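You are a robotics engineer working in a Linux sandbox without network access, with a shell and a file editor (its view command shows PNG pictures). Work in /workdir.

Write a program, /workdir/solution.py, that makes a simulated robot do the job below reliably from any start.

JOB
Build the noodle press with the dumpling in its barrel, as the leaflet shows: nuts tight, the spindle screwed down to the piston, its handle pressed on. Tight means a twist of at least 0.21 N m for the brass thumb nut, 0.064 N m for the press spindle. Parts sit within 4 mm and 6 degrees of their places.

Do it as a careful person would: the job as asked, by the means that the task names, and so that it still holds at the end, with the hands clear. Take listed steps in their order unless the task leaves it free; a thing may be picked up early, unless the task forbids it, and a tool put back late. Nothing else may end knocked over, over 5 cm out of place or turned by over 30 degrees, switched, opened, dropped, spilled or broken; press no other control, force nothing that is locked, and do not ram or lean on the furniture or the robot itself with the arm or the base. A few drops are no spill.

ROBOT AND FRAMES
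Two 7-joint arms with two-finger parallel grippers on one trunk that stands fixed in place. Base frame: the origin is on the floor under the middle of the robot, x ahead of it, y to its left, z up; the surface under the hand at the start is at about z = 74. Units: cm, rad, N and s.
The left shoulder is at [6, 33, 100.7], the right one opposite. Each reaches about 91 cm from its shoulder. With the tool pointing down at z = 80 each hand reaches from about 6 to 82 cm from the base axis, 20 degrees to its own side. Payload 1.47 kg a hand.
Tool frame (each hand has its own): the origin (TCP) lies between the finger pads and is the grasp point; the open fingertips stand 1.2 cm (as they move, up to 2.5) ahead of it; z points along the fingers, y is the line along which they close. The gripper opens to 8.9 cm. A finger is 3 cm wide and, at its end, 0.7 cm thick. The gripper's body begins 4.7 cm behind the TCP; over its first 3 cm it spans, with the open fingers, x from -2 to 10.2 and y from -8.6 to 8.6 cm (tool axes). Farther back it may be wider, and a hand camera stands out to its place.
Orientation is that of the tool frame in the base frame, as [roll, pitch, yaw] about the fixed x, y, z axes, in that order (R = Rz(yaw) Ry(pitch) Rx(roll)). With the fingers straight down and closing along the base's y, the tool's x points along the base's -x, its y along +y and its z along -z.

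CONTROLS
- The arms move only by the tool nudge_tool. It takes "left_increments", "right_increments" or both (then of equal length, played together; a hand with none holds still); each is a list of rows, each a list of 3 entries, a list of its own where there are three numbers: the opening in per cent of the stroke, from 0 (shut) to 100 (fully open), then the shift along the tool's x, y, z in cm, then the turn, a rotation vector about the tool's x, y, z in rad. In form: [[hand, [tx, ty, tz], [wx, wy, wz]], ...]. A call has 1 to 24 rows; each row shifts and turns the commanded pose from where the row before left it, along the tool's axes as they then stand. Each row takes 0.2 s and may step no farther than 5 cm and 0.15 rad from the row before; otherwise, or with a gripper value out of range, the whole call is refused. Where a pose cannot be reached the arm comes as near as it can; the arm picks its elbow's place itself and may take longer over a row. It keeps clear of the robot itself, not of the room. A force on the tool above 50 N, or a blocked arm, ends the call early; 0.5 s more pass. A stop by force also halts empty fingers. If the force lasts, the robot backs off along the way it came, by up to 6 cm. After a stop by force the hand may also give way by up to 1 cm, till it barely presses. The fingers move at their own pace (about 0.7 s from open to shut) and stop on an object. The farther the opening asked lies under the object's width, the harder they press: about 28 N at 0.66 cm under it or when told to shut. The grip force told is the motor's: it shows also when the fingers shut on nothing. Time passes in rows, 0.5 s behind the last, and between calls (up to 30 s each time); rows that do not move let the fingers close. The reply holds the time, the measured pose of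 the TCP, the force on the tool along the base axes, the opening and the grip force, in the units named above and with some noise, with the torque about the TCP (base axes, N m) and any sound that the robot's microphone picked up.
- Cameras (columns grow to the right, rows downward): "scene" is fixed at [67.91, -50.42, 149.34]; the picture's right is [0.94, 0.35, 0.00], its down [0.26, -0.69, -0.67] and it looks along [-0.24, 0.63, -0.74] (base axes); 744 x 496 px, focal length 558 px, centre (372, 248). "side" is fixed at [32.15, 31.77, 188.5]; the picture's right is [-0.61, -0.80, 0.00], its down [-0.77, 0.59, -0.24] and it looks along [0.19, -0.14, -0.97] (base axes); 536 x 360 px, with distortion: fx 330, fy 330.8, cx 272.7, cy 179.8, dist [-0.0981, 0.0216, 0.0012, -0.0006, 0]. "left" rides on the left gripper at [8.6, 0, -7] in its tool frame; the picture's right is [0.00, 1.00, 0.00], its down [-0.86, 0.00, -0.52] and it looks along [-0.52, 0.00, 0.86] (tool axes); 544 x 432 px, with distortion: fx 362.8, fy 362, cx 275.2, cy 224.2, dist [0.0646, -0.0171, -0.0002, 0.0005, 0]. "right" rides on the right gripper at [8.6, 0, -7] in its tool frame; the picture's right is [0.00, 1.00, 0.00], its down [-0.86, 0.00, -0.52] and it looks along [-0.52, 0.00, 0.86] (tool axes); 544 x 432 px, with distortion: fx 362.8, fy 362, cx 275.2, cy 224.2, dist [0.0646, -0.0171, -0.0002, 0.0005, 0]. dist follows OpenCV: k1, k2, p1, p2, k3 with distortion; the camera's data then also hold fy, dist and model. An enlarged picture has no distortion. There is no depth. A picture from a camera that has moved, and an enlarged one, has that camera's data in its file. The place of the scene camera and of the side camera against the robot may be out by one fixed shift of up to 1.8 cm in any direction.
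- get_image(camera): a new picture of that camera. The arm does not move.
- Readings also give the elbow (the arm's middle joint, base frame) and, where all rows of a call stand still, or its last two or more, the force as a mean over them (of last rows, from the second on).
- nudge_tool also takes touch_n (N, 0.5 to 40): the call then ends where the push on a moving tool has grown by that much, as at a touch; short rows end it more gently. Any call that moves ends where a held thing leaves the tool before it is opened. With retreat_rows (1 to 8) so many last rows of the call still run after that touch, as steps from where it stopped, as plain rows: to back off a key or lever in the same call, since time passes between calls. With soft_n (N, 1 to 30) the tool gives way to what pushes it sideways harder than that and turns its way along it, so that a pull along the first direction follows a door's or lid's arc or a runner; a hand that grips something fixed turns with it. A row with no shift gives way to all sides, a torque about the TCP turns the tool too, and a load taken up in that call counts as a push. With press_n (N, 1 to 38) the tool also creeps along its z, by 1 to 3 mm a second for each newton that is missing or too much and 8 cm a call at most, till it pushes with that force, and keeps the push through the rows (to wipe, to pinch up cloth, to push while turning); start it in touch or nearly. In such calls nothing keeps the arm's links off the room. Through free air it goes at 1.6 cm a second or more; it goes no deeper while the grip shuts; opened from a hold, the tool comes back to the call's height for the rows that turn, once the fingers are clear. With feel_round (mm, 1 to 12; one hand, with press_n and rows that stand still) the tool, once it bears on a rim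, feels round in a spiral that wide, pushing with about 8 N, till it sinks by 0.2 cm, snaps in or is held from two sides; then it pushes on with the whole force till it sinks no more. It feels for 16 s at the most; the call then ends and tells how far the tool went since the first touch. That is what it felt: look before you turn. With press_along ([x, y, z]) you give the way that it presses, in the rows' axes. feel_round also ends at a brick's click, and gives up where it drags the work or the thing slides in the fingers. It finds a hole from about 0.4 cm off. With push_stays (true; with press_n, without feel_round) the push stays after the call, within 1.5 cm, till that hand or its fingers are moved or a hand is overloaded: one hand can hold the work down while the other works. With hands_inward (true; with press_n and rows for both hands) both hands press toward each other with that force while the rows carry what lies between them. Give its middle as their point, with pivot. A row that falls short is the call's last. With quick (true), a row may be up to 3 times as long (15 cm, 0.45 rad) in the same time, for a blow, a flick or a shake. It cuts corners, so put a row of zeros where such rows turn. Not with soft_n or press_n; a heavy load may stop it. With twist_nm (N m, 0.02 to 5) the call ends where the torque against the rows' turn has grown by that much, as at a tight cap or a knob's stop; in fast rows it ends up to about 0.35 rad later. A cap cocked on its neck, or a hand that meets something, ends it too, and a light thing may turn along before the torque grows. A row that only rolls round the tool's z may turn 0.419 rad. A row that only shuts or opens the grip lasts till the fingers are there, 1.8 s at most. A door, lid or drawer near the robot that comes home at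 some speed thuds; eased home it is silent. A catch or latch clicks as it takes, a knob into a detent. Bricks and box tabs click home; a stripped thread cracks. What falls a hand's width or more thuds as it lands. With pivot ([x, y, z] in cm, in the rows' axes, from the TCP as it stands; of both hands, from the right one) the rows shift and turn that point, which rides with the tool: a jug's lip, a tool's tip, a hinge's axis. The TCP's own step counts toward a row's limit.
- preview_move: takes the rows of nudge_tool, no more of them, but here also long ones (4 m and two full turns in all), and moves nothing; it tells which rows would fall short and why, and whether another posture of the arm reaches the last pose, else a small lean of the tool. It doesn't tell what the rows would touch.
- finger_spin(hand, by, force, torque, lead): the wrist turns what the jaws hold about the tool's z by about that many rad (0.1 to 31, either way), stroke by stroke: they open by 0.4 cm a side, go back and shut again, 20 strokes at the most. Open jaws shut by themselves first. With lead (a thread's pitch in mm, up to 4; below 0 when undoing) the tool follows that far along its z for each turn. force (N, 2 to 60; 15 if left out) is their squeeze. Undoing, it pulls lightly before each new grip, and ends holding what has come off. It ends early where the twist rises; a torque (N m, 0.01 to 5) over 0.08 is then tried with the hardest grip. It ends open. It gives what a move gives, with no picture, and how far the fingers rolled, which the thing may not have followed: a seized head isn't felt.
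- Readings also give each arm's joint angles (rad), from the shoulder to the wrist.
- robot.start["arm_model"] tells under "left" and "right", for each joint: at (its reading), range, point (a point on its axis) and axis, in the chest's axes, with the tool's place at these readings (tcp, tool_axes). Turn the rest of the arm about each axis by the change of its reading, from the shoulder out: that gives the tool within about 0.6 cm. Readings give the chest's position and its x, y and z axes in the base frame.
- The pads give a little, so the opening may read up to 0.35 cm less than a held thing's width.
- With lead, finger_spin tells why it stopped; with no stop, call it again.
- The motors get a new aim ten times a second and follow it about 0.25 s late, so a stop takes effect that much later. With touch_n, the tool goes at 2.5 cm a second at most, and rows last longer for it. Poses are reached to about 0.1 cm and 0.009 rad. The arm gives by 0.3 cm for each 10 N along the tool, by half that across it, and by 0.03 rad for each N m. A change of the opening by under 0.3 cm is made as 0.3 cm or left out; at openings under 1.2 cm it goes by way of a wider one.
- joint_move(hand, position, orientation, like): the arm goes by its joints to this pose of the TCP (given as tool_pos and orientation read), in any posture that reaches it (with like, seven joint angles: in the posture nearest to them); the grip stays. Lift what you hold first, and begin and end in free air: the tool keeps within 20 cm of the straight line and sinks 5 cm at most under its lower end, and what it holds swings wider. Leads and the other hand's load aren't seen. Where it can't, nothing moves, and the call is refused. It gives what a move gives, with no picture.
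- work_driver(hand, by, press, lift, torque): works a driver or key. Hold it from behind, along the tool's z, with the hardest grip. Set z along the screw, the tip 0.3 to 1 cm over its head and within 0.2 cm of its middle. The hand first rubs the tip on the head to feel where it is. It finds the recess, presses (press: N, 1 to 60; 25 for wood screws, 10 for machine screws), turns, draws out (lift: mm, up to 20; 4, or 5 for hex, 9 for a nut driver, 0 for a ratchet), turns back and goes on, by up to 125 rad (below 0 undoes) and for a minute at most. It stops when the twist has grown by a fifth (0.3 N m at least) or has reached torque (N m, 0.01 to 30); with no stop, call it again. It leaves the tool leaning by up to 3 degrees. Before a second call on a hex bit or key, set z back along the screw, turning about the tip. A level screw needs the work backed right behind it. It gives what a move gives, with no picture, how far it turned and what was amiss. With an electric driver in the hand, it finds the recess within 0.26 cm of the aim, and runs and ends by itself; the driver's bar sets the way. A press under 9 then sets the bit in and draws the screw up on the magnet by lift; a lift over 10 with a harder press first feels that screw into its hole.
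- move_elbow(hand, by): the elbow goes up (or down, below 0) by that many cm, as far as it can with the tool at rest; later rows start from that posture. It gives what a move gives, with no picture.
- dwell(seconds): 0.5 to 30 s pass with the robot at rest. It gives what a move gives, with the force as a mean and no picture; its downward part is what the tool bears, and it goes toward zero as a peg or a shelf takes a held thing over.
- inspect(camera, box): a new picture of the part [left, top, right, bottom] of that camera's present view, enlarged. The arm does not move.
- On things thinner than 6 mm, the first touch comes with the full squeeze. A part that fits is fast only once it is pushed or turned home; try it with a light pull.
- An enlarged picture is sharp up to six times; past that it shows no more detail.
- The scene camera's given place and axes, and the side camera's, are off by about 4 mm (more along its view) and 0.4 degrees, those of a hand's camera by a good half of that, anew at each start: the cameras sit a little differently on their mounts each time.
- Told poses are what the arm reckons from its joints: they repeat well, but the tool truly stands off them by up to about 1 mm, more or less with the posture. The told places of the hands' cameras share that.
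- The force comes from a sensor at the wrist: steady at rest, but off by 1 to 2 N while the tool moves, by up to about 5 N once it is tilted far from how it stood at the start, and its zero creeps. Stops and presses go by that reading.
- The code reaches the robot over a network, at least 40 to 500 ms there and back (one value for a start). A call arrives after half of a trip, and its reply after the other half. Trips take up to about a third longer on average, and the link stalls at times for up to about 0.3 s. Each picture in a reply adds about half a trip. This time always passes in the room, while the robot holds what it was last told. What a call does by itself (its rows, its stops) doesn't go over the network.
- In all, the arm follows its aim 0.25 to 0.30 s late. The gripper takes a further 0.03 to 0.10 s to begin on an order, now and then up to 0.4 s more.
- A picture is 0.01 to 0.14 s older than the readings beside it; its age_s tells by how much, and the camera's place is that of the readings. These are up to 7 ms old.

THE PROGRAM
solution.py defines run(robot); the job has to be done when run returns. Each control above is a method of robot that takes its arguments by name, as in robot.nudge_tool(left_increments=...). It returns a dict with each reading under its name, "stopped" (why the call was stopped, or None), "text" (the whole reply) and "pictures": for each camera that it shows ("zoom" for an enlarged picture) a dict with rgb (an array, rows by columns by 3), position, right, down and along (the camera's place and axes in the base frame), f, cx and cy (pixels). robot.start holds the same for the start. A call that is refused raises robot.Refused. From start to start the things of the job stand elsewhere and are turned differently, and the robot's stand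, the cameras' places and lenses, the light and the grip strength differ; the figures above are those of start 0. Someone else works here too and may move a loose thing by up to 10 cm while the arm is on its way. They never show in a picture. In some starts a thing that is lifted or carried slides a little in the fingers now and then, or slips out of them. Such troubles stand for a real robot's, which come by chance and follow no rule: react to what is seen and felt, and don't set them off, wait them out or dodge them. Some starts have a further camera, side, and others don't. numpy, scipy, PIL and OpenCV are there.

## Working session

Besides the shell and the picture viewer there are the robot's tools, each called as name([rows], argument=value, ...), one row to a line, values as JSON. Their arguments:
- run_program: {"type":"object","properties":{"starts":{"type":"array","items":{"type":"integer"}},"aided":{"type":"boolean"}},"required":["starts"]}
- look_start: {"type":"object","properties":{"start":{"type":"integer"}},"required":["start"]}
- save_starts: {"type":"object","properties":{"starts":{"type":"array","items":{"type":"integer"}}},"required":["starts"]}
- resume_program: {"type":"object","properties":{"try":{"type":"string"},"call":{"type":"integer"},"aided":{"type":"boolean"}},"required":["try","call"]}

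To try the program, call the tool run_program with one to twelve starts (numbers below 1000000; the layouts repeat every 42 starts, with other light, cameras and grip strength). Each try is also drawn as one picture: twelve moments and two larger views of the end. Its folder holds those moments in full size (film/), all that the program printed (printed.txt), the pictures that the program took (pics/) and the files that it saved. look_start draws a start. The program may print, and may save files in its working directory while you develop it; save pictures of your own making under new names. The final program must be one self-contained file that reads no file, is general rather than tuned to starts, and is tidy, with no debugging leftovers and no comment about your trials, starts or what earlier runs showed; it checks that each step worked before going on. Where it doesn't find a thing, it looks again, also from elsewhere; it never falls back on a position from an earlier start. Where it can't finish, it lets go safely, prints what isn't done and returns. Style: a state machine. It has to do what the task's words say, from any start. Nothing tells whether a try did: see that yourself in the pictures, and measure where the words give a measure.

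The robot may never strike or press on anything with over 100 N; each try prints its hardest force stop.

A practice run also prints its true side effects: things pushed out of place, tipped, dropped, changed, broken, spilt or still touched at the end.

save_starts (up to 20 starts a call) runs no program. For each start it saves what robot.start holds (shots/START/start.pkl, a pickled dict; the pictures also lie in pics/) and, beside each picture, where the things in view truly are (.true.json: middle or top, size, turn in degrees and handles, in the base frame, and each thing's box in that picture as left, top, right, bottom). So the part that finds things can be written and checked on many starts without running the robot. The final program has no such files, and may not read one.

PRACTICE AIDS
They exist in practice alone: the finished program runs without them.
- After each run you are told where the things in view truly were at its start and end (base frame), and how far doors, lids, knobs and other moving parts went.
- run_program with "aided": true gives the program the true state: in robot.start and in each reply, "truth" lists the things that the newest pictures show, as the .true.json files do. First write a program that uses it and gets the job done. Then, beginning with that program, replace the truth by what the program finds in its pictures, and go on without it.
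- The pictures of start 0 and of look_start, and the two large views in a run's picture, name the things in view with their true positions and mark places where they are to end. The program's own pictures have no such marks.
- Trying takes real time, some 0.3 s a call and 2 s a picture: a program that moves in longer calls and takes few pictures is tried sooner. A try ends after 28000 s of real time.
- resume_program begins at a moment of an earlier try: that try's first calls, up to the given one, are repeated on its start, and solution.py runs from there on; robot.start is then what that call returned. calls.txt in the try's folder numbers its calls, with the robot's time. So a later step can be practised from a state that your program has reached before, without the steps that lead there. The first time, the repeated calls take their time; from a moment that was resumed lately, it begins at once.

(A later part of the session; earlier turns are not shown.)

```bash
cd /workdir; cut -c1-200 runs/044_start27/exp.txt | sed -n 1,37p; grep -h "heard" runs/045_start20/log.txt | cut -c1-260 | head -5; ls -l --time-style=full-iso runs/045_start*/exp.txt | awk '{print $7,$9}'; ls -ld --time-style=full-iso runs/044_start28 | awk '{print $7}'; for s in 144 145 146 147; do grep -H "^RELEASE leg\|^REACH leg" runs/063_start$s/log.txt; done; cat tools/build.py
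```

```text
start yaw 0.0 tip [0. 0. 0.] f [0.5, -0.4, 0.9] t [0.01, -0.09, 0.04] [[61.2, 15.0, 75.6, -90.0, 0], [68.4, 15.0, 85.5, -90.0, 0]]
0 -0.2 yaw 0.0 tip [-0.01  0.    0.  ] f [0.4, 0.1, 3.8] t [0.01, -0.06, 0.03] [[61.2, 15.0, 75.6, -90.0, 0], [68.4, 15.0, 85.5, -90.0, 0]]
0.02 -0.2 yaw 0.023 tip [ 0.06  0.01 -0.01] f [-0.1, -0.1, 5.3] t [0.06, 0.03, 0.04] [[61.2, 15.0, 75.6, -90.0, 0], [68.4, 15.0, 85.5, -89.0, 0]]
0.04 -0.2 yaw 0.034 tip [ 0.05 -0.02 -0.01] f [-0.4, 0.1, 7.4] t [0.11, -0.04, 0.02] [[61.2, 15.0, 75.6, -90.0, 0], [68.4, 15.0, 85.5, -88.0, 0]]
0.06 -0.2 yaw 0.062 tip [ 0.06 -0.   -0.  ] f [-0.5, 1.1, 9.7] t [0.02, -0.02, -0.04] [[61.2, 15.0, 75.6, -90.0, 0], [68.4, 15.0, 85.5, -88.0, 0]]
0.08 -0.2 yaw 0.077 tip [ 0.11 -0.07 -0.01] f [-1.4, 1.3, 11.8] t [0.02, 0.0, -0.02] [[61.2, 15.0, 75.6, -90.0, 0], [68.4, 15.0, 85.5, -88.0, 0]]
0.1 -0.2 yaw 0.107 tip [ 0.17 -0.03 -0.02] f [-0.8, 0.6, 13.9] t [-0.09, 0.0, 0.01] [[61.2, 15.0, 75.6, -90.0, 0], [68.4, 15.0, 85.5, -88.0, 0]]
0.12 -0.2 yaw 0.117 tip [ 0.14 -0.03 -0.02] f [-0.9, 0.6, 16.1] t [-0.06, 0.01, 0.01] [[61.2, 15.0, 75.6, -90.0, 0], [68.4, 15.0, 85.5, -88.0, 0]]
0.1 -0.2 yaw 0.104 tip [ 0.1  -0.   -0.02] f [-0.8, 0.3, 18.3] t [-0.1, -0.08, 0.04] [[61.2, 15.0, 75.6, -90.0, 0], [68.4, 15.0, 85.5, -89.0, 0]]
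0.08 -0.2 yaw 0.085 tip [ 0.09  0.03 -0.02] f [-1.8, 1.0, 20.7] t [0.02, 0.02, 0.08] [[61.2, 15.0, 75.6, -90.0, 0], [68.4, 15.0, 85.5, -89.0, 0]]
0.06 -0.2 yaw 0.06 tip [ 0.03  0.02 -0.04] f [-0.3, 0.9, 21.9] t [0.0, -0.06, 0.05] [[61.2, 15.0, 75.6, -90.0, 0], [68.4, 15.0, 85.4, -89.0, 0]]
0.04 -0.2 yaw 0.038 tip [ 0.09 -0.03 -0.04] f [-1.4, 1.0, 24.1] t [0.03, -0.05, 0.05] [[61.2, 15.0, 75.6, -90.0, 0], [68.4, 15.0, 85.4, -89.0, 0]]
0.02 -0.2 yaw 0.02 tip [ 0.1   0.04 -0.05] f [-0.7, 1.2, 24.8] t [-0.07, -0.06, 0.06] [[61.2, 15.0, 75.6, -90.0, 0], [68.4, 15.0, 85.5, -89.0, 0]]
0 -0.2 yaw -0.003 tip [ 0.09 -0.01 -0.09] f [1.8, 0.2, 25.2] t [-0.05, -0.12, 0.04] [[61.2, 15.0, 75.6, -90.0, 0], [68.4, 15.0, 85.5, -89.0, 0]]
-0.02 -0.2 yaw -0.018 tip [ 0.02  0.04 -0.34] f [2.1, 0.6, 24.1] t [-0.04, -0.19, 0.03] [[61.2, 15.0, 75.6, -90.0, 0], [68.4, 15.0, 85.5, -89.0, 0]]
-0.04 -0.2 yaw -0.04 tip [-0.    0.04 -0.36] f [1.7, 1.0, 22.6] t [0.09, -0.17, 0.06] [[61.2, 15.0, 75.6, -90.0, 0], [68.4, 15.0, 85.5, -90.0, 0]]
-0.06 -0.2 yaw -0.059 tip [-0.03  0.03 -0.37] f [2.0, 0.7, 21.1] t [0.15, -0.23, 0.07] [[61.2, 15.0, 75.6, -90.0, 0], [68.4, 15.0, 85.5, -90.0, 0]]
-0.08 -0.2 yaw -0.083 tip [-0.02  0.01 -0.37] f [2.6, 0.7, 18.4] t [0.09, -0.27, 0.06] [[61.2, 15.0, 75.6, -90.0, 0], [68.3, 15.0, 85.5, -91.0, 1]]
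-0.1 -0.2 yaw -0.096 tip [-0.07  0.03 -0.38] f [2.5, 1.2, 16.3] t [0.14, -0.33, 0.07] [[61.2, 15.0, 75.6, -90.0, 0], [68.3, 15.0, 85.5, -91.0, 0]]
-0.12 -0.2 yaw -0.117 tip [-0.07  0.06 -0.38] f [2.4, 1.0, 13.9] t [0.13, -0.32, 0.08] [[61.2, 15.0, 75.6, -90.0, 0], [68.3, 15.0, 85.5, -91.0, 0]]
-0.09 -0.2 yaw -0.096 tip [-0.08  0.06 -0.38] f [2.6, 1.6, 13.1] t [0.21, -0.34, 0.03] [[61.2, 15.0, 75.6, -90.0, 0], [68.3, 15.0, 85.5, -90.0, 0]]
-0.06 -0.2 yaw -0.059 tip [-0.05  0.02 -0.39] f [3.9, 1.2, 10.2] t [0.16, -0.37, -0.06] [[61.2, 15.0, 75.6, -90.0, 0], [68.3, 15.0, 85.5, -88.0, 0]]
-0.03 -0.2 yaw -0.028 tip [-0.02  0.02 -0.39] f [2.6, 1.6, 8.8] t [0.2, -0.25, -0.02] [[61.2, 15.0, 75.6, -90.0, 0], [68.3, 15.0, 85.5, -88.0, 0]]
0 -0.2 yaw -0.01 tip [-0.05 -0.01 -0.39] f [3.6, 1.4, 5.5] t [0.17, -0.44, -0.02] [[61.2, 15.0, 75.6, -90.0, 0], [68.3, 15.0, 85.5, -88.0, 0]]
x 0.1 yaw 0.0 tip [-0.09 -0.03 -0.4 ] f [4.7, 0.5, -3.0] t [0.11, -0.63, -0.02] [[61.2, 15.0, 75.6, -90.0, 0], [68.3, 15.0, 85.5, -88.0, 1]]
x 0.2 yaw 0.001 tip [-0.12 -0.02  0.36] f [2.1, 1.1, -2.7] t [0.16, -0.38, 0.01] [[61.2, 15.0, 75.6, -90.0, 0], [68.4, 14.9, 86.2, -89.0, 1]]
x 0.3 yaw -0.001 tip [ 0.   -0.04  0.39] f [-0.2, 1.0, -1.0] t [0.17, -0.01, 0.03] [[61.2, 15.0, 75.6, -90.0, 0], [68.5, 15.0, 86.2, -89.0, 1]]
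x 0.4 yaw -0.002 tip [ 0.28 -0.23  0.27] f [-1.8, -0.1, -1.2] t [0.07, 0.22, 0.02] [[61.2, 15.0, 75.6, -90.0, 0], [68.6, 14.9, 86.1, -89.0, 1]]
x 0.5 yaw -0.001 tip [ 0.36 -0.19  0.28] f [-3.7, -1.1, -1.0] t [-0.09, 0.5, 0.02] [[61.2, 15.0, 75.6, -90.0, 0], [68.7, 14.9, 86.1, -89.0, 2]]
x 0.3 yaw 0.006 tip [ 0.37 -0.15  0.34] f [-2.3, -2.1, -1.4] t [-0.29, 0.33, 0.02] [[61.2, 15.0, 75.6, -90.0, 0], [68.6, 14.9, 86.2, -89.0, 1]]
x 0.1 yaw -0.001 tip [ 0.26 -0.04  0.37] f [-1.2, -2.3, -1.3] t [-0.37, 0.17, 0.0] [[61.2, 15.0, 75.6, -90.0, 0], [68.5, 15.0, 86.2, -90.0, 1]]
x 0 yaw -0.001 tip [0.12 0.19 0.25] f [-0.6, -1.8, -0.3] t [-0.29, 0.17, -0.02] [[61.2, 15.0, 75.6, -90.0, 0], [68.4, 15.1, 86.1, -90.0, 0]]
x -0.1 yaw -0.001 tip [0.04 0.26 0.26] f [-0.2, -0.7, -1.6] t [-0.13, 0.03, 0.01] [[61.2, 15.0, 75.6, -90.0, 0], [68.4, 15.1, 86.1, -90.0, 0]]
x -0.2 yaw 0.001 tip [-0.14  0.17  0.39] f [1.7, 0.8, -0.7] t [0.08, -0.26, 0.01] [[61.2, 15.0, 75.6, -90.0, 0], [68.3, 15.0, 86.2, -90.0, 1]]
x -0.3 yaw 0.003 tip [-0.17  0.1   0.22] f [3.2, 1.3, -2.2] t [0.23, -0.52, 0.04] [[61.2, 15.0, 75.6, -90.0, 0], [68.2, 15.1, 86.1, -90.0, 1]]
x -0.4 yaw 0.002 tip [-0.19  0.1   0.22] f [3.5, 1.6, -2.2] t [0.25, -0.54, 0.03] [[61.2, 15.0, 75.6, -90.0, 0], [68.2, 15.0, 86.1, -90.0, 1]]
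x -0.5 yaw -0.001 tip [-0.31  0.09  0.45] f [6.3, 1.5, -3.4] t [0.28, -0.96, 0.03] [[61.2, 15.0, 75.6, -90.0, 0], [68.1, 15.0, 86.3, -90.0, 2]]
18:11:32.355021221 runs/045_start10/exp.txt
18:01:23.942992135 runs/045_start17/exp.txt
18:12:57.451025289 runs/045_start18/exp.txt
18:14:02.031852780 runs/045_start20/exp.txt
18:07:06.887008530 runs/045_start23/exp.txt
17:57:32.570981074 runs/045_start26/exp.txt
18:09:02.255014045 runs/045_start27/exp.txt
18:12:54.595025152 runs/045_start33/exp.txt
18:08:32.675495742 runs/045_start7/exp.txt
18:42:00.158813452
runs/063_start144/log.txt:REACH leg call 46 t 113 left lean 15 facing 330->330 
runs/063_start144/log.txt:RELEASE leg call 62 t 147 
runs/063_start144/log.txt:REACH leg call 66 t 152 left lean 30 facing 300->300 
runs/063_start144/log.txt:RELEASE leg call 83 t 188 
runs/063_start144/log.txt:REACH leg call 87 t 193 right lean 15 facing 0->180 
runs/063_start144/log.txt:RELEASE leg call 104 t 230 
runs/063_start145/log.txt:REACH leg call 47 t 121 left lean 0 facing 300->30 
runs/063_start145/log.txt:RELEASE leg call 64 t 158 
runs/063_start145/log.txt:REACH leg call 68 t 164 left lean 0 facing 300->210 
runs/063_start145/log.txt:RELEASE leg call 85 t 202 
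runs/063_start145/log.txt:REACH leg call 89 t 208 right lean 0 facing 0->180 
runs/063_start145/log.txt:RELEASE leg call 106 t 248 
runs/063_start146/log.txt:REACH leg call 47 t 120 left lean 0 facing 300->300 
runs/063_start146/log.txt:RELEASE leg call 64 t 158 
runs/063_start146/log.txt:REACH leg call 68 t 163 left lean 15 facing 285->195 
runs/063_start146/log.txt:RELEASE leg call 84 t 198 
runs/063_start146/log.txt:REACH leg call 100 t 233 left lean 0 facing 345->345 
runs/063_start146/log.txt:RELEASE leg call 116 t 266 
runs/063_start146/log.txt:REACH leg call 120 t 272 right lean 0 facing 0->180 
runs/063_start146/log.txt:RELEASE leg call 137 t 312 
runs/063_start147/log.txt:REACH leg call 46 t 112 left lean 15 facing 315->315 
runs/063_start147/log.txt:RELEASE leg call 63 t 147 
runs/063_start147/log.txt:REACH leg call 67 t 151 left lean 15 facing 315->135 
runs/063_start147/log.txt:RELEASE leg call 84 t 186 
runs/063_start147/log.txt:REACH leg call 88 t 191 right lean 0 facing 0->180 
runs/063_start147/log.txt:RELEASE leg call 105 t 230 
"""build.py [final] [resume=RUN:CALL[:STATE]] [stop=STATE:N] [max=N] [exp=FILE]"""
import sys,glob,pickle,base64
a=dict(x.split('=') if '=' in x else (x,1) for x in sys.argv[1:])
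s=''.join(open(f).read() for f in sorted(glob.glob('/workdir/src/[a-y]_*.py')))
if 'final' not in a:
    res=None
    if 'resume' in a:
        run,call,*st=a['resume'].split(':'); d=f'/workdir/runs/{run}'
        sn=[x for x in pickle.load(open(d+'/state.pkl','rb'))['snaps'] if x[0]==int(call) and (not st or x[1]==st[0])][0]
        res=(sn[0],sn[1],base64.b64encode(sn[3]).decode()); print('resume',d,sn[:3])
    stop=(a['stop'].split(':')[0],int(a['stop'].split(':')[1])) if 'stop' in a else None
    s+=f"\nRESUME={res!r}\nSTOP={stop!r}\nMAXTROUBLE={int(a.get('max',99))}\n"+open('/workdir/dev/z_debug.py').read()
    if 'exp' in a: s+=open(a['exp']).read()
open('/workdir/solution.py','w').write(s); compile(s,'s','exec'); print(len(s.split('\n')),'lines')
```

```bash
cd /workdir; sed -n 1,204p src/a_geometry.py
```

```text
"""Builds the noodle press from the parts on the two trays, in the leaflet's order.

Parts are found by fitting their drawn shapes to the edges in the hand cameras' pictures.
Lengths are in cm, angles in rad, forces in N and twists in N m.
"""
import contextlib
import copy
import enum
import functools
import itertools
import math
import operator
import re
from dataclasses import dataclass, replace

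import cv2
import numpy as np
from scipy.spatial.transform import Rotation

# ---------------------------------------------------------------------------- geometry

UP = np.array([0.0, 0.0, 1.0])
THIRD = 2 * math.pi / 3
rad = math.radians
norm = np.linalg.norm
first = operator.itemgetter(0)


def rot(vector):
    return Rotation.from_rotvec(vector).as_matrix()


def rotvec(matrix):
    return Rotation.from_matrix(matrix).as_rotvec()


def wrap(angle, period=2 * math.pi):
    return (angle + period / 2) % period - period / 2


def polar(radius, angle, z=0.0):
    return np.array([radius * math.cos(angle), radius * math.sin(angle), z])


def heading(vector):
    return math.atan2(vector[1], vector[0])


class Pose:
    """A place p and a turn R; `a @ b` chains two poses and `a(points)` maps points."""

    def __init__(self, p=(0, 0, 0), R=None):
        self.p = np.array(p, float)
        self.R = np.eye(3) if R is None else R

    def __matmul__(self, other):
        return Pose(self.p + self.R @ other.p, self.R @ other.R)

    def __call__(self, points):
        return np.asarray(points) @ self.R.T + self.p

    def __add__(self, shift):
        return Pose(self.p + shift, self.R)

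    def local(self, points):
        return (np.asarray(points) - self.p) @ self.R

    def inverse(self):
        return Pose(-self.R.T @ self.p, self.R.T)

    @property
    def yaw(self):
        return math.atan2(self.R[1, 0] - self.R[0, 1], self.R[0, 0] + self.R[1, 1])

    @property
    def tilt(self):
        return math.acos(min(1.0, max(-1.0, self.R[2, 2])))


def upright(p=(0, 0, 0), yaw=0.0):
    return Pose(p, rot(yaw * UP))


def tool_axes(facing, lean=0.0, roll=0.0):
    """Fingers down, the camera on the side `facing`, then leant that way and rolled sideways."""
    return rot(facing * UP) @ rot([roll, 0, 0]) @ rot([0, -lean, 0]) @ np.diag([1.0, -1, -1])


class Prism:
    """A convex polygon, grown by a radius that changes with height: (z, radius) pairs."""

    def __init__(self, profile, corners=((0, 0),), pose=None, hole=False):
        self.z, self.r = np.array(profile, float).T
        self.corners = np.array(corners, float)[:, :2]
        self.pose = pose or Pose()
        self.hole = hole

    def distance(self, points):
        """Roughly the distance of points from the surface, below zero inside."""
        points = self.pose.local(points)
        x, y, z = points[..., 0], points[..., 1], points[..., 2]
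        if len(self.corners) == 1:
            across = np.hypot(x - self.corners[0, 0], y - self.corners[0, 1])
        else:
            across, inside = np.inf, len(self.corners) > 2
            for a, b in zip(self.corners, np.roll(self.corners, -1, 0)):
                (ex, ey), dx, dy = b - a, x - a[0], y - a[1]
                t = np.clip((dx * ex + dy * ey) / (ex * ex + ey * ey), 0, 1)
                across = np.minimum(across, np.hypot(dx - t * ex, dy - t * ey))
                inside = inside & (ex * dy > ey * dx)
            across = np.where(inside, -across, across)
        ends = np.maximum(self.z[0] - z, z - self.z[-1]) - (0.1 if self.hole else 0)
        return np.maximum(across - np.interp(z, self.z, self.r), ends)

    def ring(self, z, radius, spacing):
        """Points round the prism at one height, and the tangents there."""
        def middles(length, least=0):
            count = max(least, round(length / spacing))
            return (np.arange(count) + 0.5) / max(count, 1)

        points, angles = [], []
        after = np.roll(self.corners, -1, 0)
        bend = 2 * math.pi / len(self.corners)
        for a, b in zip(self.corners, after):
            normal = heading(b - a) - math.pi / 2
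            run = middles(norm(b - a), 2 if norm(b - a) else 0)
            arc = middles(radius * bend, round(bend * 1.3) if radius else 0)
            points += [a + run[:, None] * (b - a), np.tile(b, (len(arc), 1))]
            angles += [np.full(len(run), normal), normal + bend * arc]
        angles = np.concatenate(angles)
        cos, sin, zero = np.cos(angles), np.sin(angles), np.zeros(len(angles))
        points = np.c_[np.concatenate(points) + radius * np.c_[cos, sin], zero + z]
        return self.pose(points), np.c_[-sin, cos, zero] @ self.pose.R.T

    def flanks(self, eye, spacing):
        """Points on the outline of a round prism's side as seen from eye, and the tangents."""
        eye = self.pose.local(eye) - [*self.corners[0], 0]
        for z0, z1, r0, r1 in zip(self.z, self.z[1:], self.r, self.r[1:]):
            if len(self.corners) > 1 or self.hole or z1 - z0 < spacing / 2:
                continue
            slope = (r1 - r0) / (z1 - z0)
            cosine = (r0 + slope * (eye[2] - z0)) / (norm(eye[:2]) + 1e-9)
            count = round((z1 - z0) / spacing + 0.5)
            t = ((np.arange(count) + 0.5) / count)[:, None]
            for side in (-1, 1) if abs(cosine) < 1 else ():
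                angle = heading(eye) + side * math.acos(cosine)
                a, b = polar(r0, angle, z0), polar(r1, angle, z1)
                points = a + t * (b - a) + [*self.corners[0], 0]
                yield self.pose(points), np.tile(self.pose.R @ (b - a) / norm(b - a), (count, 1))


class Shape:
    """Prisms less the holes in them.

    It looks the same after a turn by period (0: after any turn). Of a smooth shape only the
    outline shows as an edge.
    """

    def __init__(self, *prisms, period=0.0, smooth=False):
        self.prisms, self.period, self.smooth = prisms, period, smooth
        skin, rings = [], []
        for prism in prisms:
            levels = np.union1d(prism.z[[0, -1]], np.arange(prism.z[0], prism.z[-1], 0.8))
            skin += [prism.ring(z, np.interp(z, prism.z, prism.r), 0.8)[0] for z in levels]
            for z, radius in zip(prism.z, prism.r):
                points, tangents = prism.ring(z, radius, 0.2 + 0.04 * (radius + np.ptp(prism.corners)))
                solids = [other for other in prisms if other is not prism and not (other.hole or prism.hole)]
                free = np.ones(len(points), bool)
                for other in solids:
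                    free &= other.distance(points + (0.01 if z < prism.z[-1] else -0.01) * UP) > 0
                rings.append((points[free], tangents[free]))
        self.skin, self.rings = np.concatenate(skin), rings
        self.height = self.skin[:, 2].max()
        self.radius = norm(self.skin[:, :2], axis=1).max()
        self.middle = self.height / 2 * UP

    def distance(self, points):
        distance = np.inf
        for prism in self.prisms:
            own = prism.distance(points)
            distance = np.maximum(distance, -own) if prism.hole else np.minimum(distance, own)
        return distance

    def resting(self, tilt):
        """The pose in which the shape lies on the floor over the origin, tipped that far about its y axis."""
        R = rot([0, tilt, 0])
        return Pose([-(R @ self.middle)[0], 0, -(self.skin @ R[2]).min()], R)

    def hides(self, points, eye, through=False):
        """Which points the shape hides from eye (with through: also which it stands behind)."""
        rays = eye - points
        rays /= norm(rays, axis=1, keepdims=True)
        steps = np.r_[0.06:0.7:0.12, 0.8:4:0.25, 4:max(self.height, self.radius) + 4:0.5]
        steps = np.r_[steps, -steps[:16]] if through else steps
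        return self.distance(points[:, None] + steps[:, None] * rays[:, None]).min(1) < -0.012

    def edges(self, eye):
        """Points on the edges that show from eye, and their tangents, in the shape's frame."""
        found = self.rings + [flank for prism in self.prisms for flank in prism.flanks(eye, 0.4)]
        points, tangents = (np.concatenate(each) for each in zip(*found))
        rays = eye - points
        seen = np.abs((rays * tangents).sum(1)) < 0.9 * norm(rays, axis=1) + (np.abs(tangents[:, 2]) > 0.9) * 99
        seen &= (np.abs(self.distance(points)) < 0.03) & ~self.hides(points, eye, self.smooth)
        return points[seen], tangents[seen]
```

```bash
cd /workdir && ls && wc -l src/*.py && ls dev tools && diff -q solution.py /tmp/final_066.py; ls runs 2>/dev/null | tail -5
```

```text
dev
pics
runs
shots
solution.py
src
start0
tools
v
  204 src/a_geometry.py
  143 src/b_parts.py
  431 src/c_vision.py
  176 src/d_arm.py
  296 src/e_plan.py
  621 src/f_job.py
 1871 total
dev:
base0.py
base1.py
steady.py
t1.py
t10.py
t11.py
t12.py
t13.py
t14.py
t15.py
t16.py
t2.py
t3.py
t4.py
t5.py
t6.py
t7.py
t8.py
t9.py
x1.py
x10.py
x11.py
x12.py
x2.py
x3.py
x4.py
x6.py
x7.py
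x8.py
x9.py
x_drop.py
z_debug.py

tools:
around.py
build.py
cam.py
close_eval.py
close_sets.py
dry.py
dump.py
ed.py
ends.py
ex45.py
ex46.py
ex47.py
kin.py
lay.py
legs.py
lg.sh
log.sh
mont.py
plan42.py
rings.py
seats.py
sock.py
vis.py
066_start175
066_start176
066_start177
066_start178
066_start179
```

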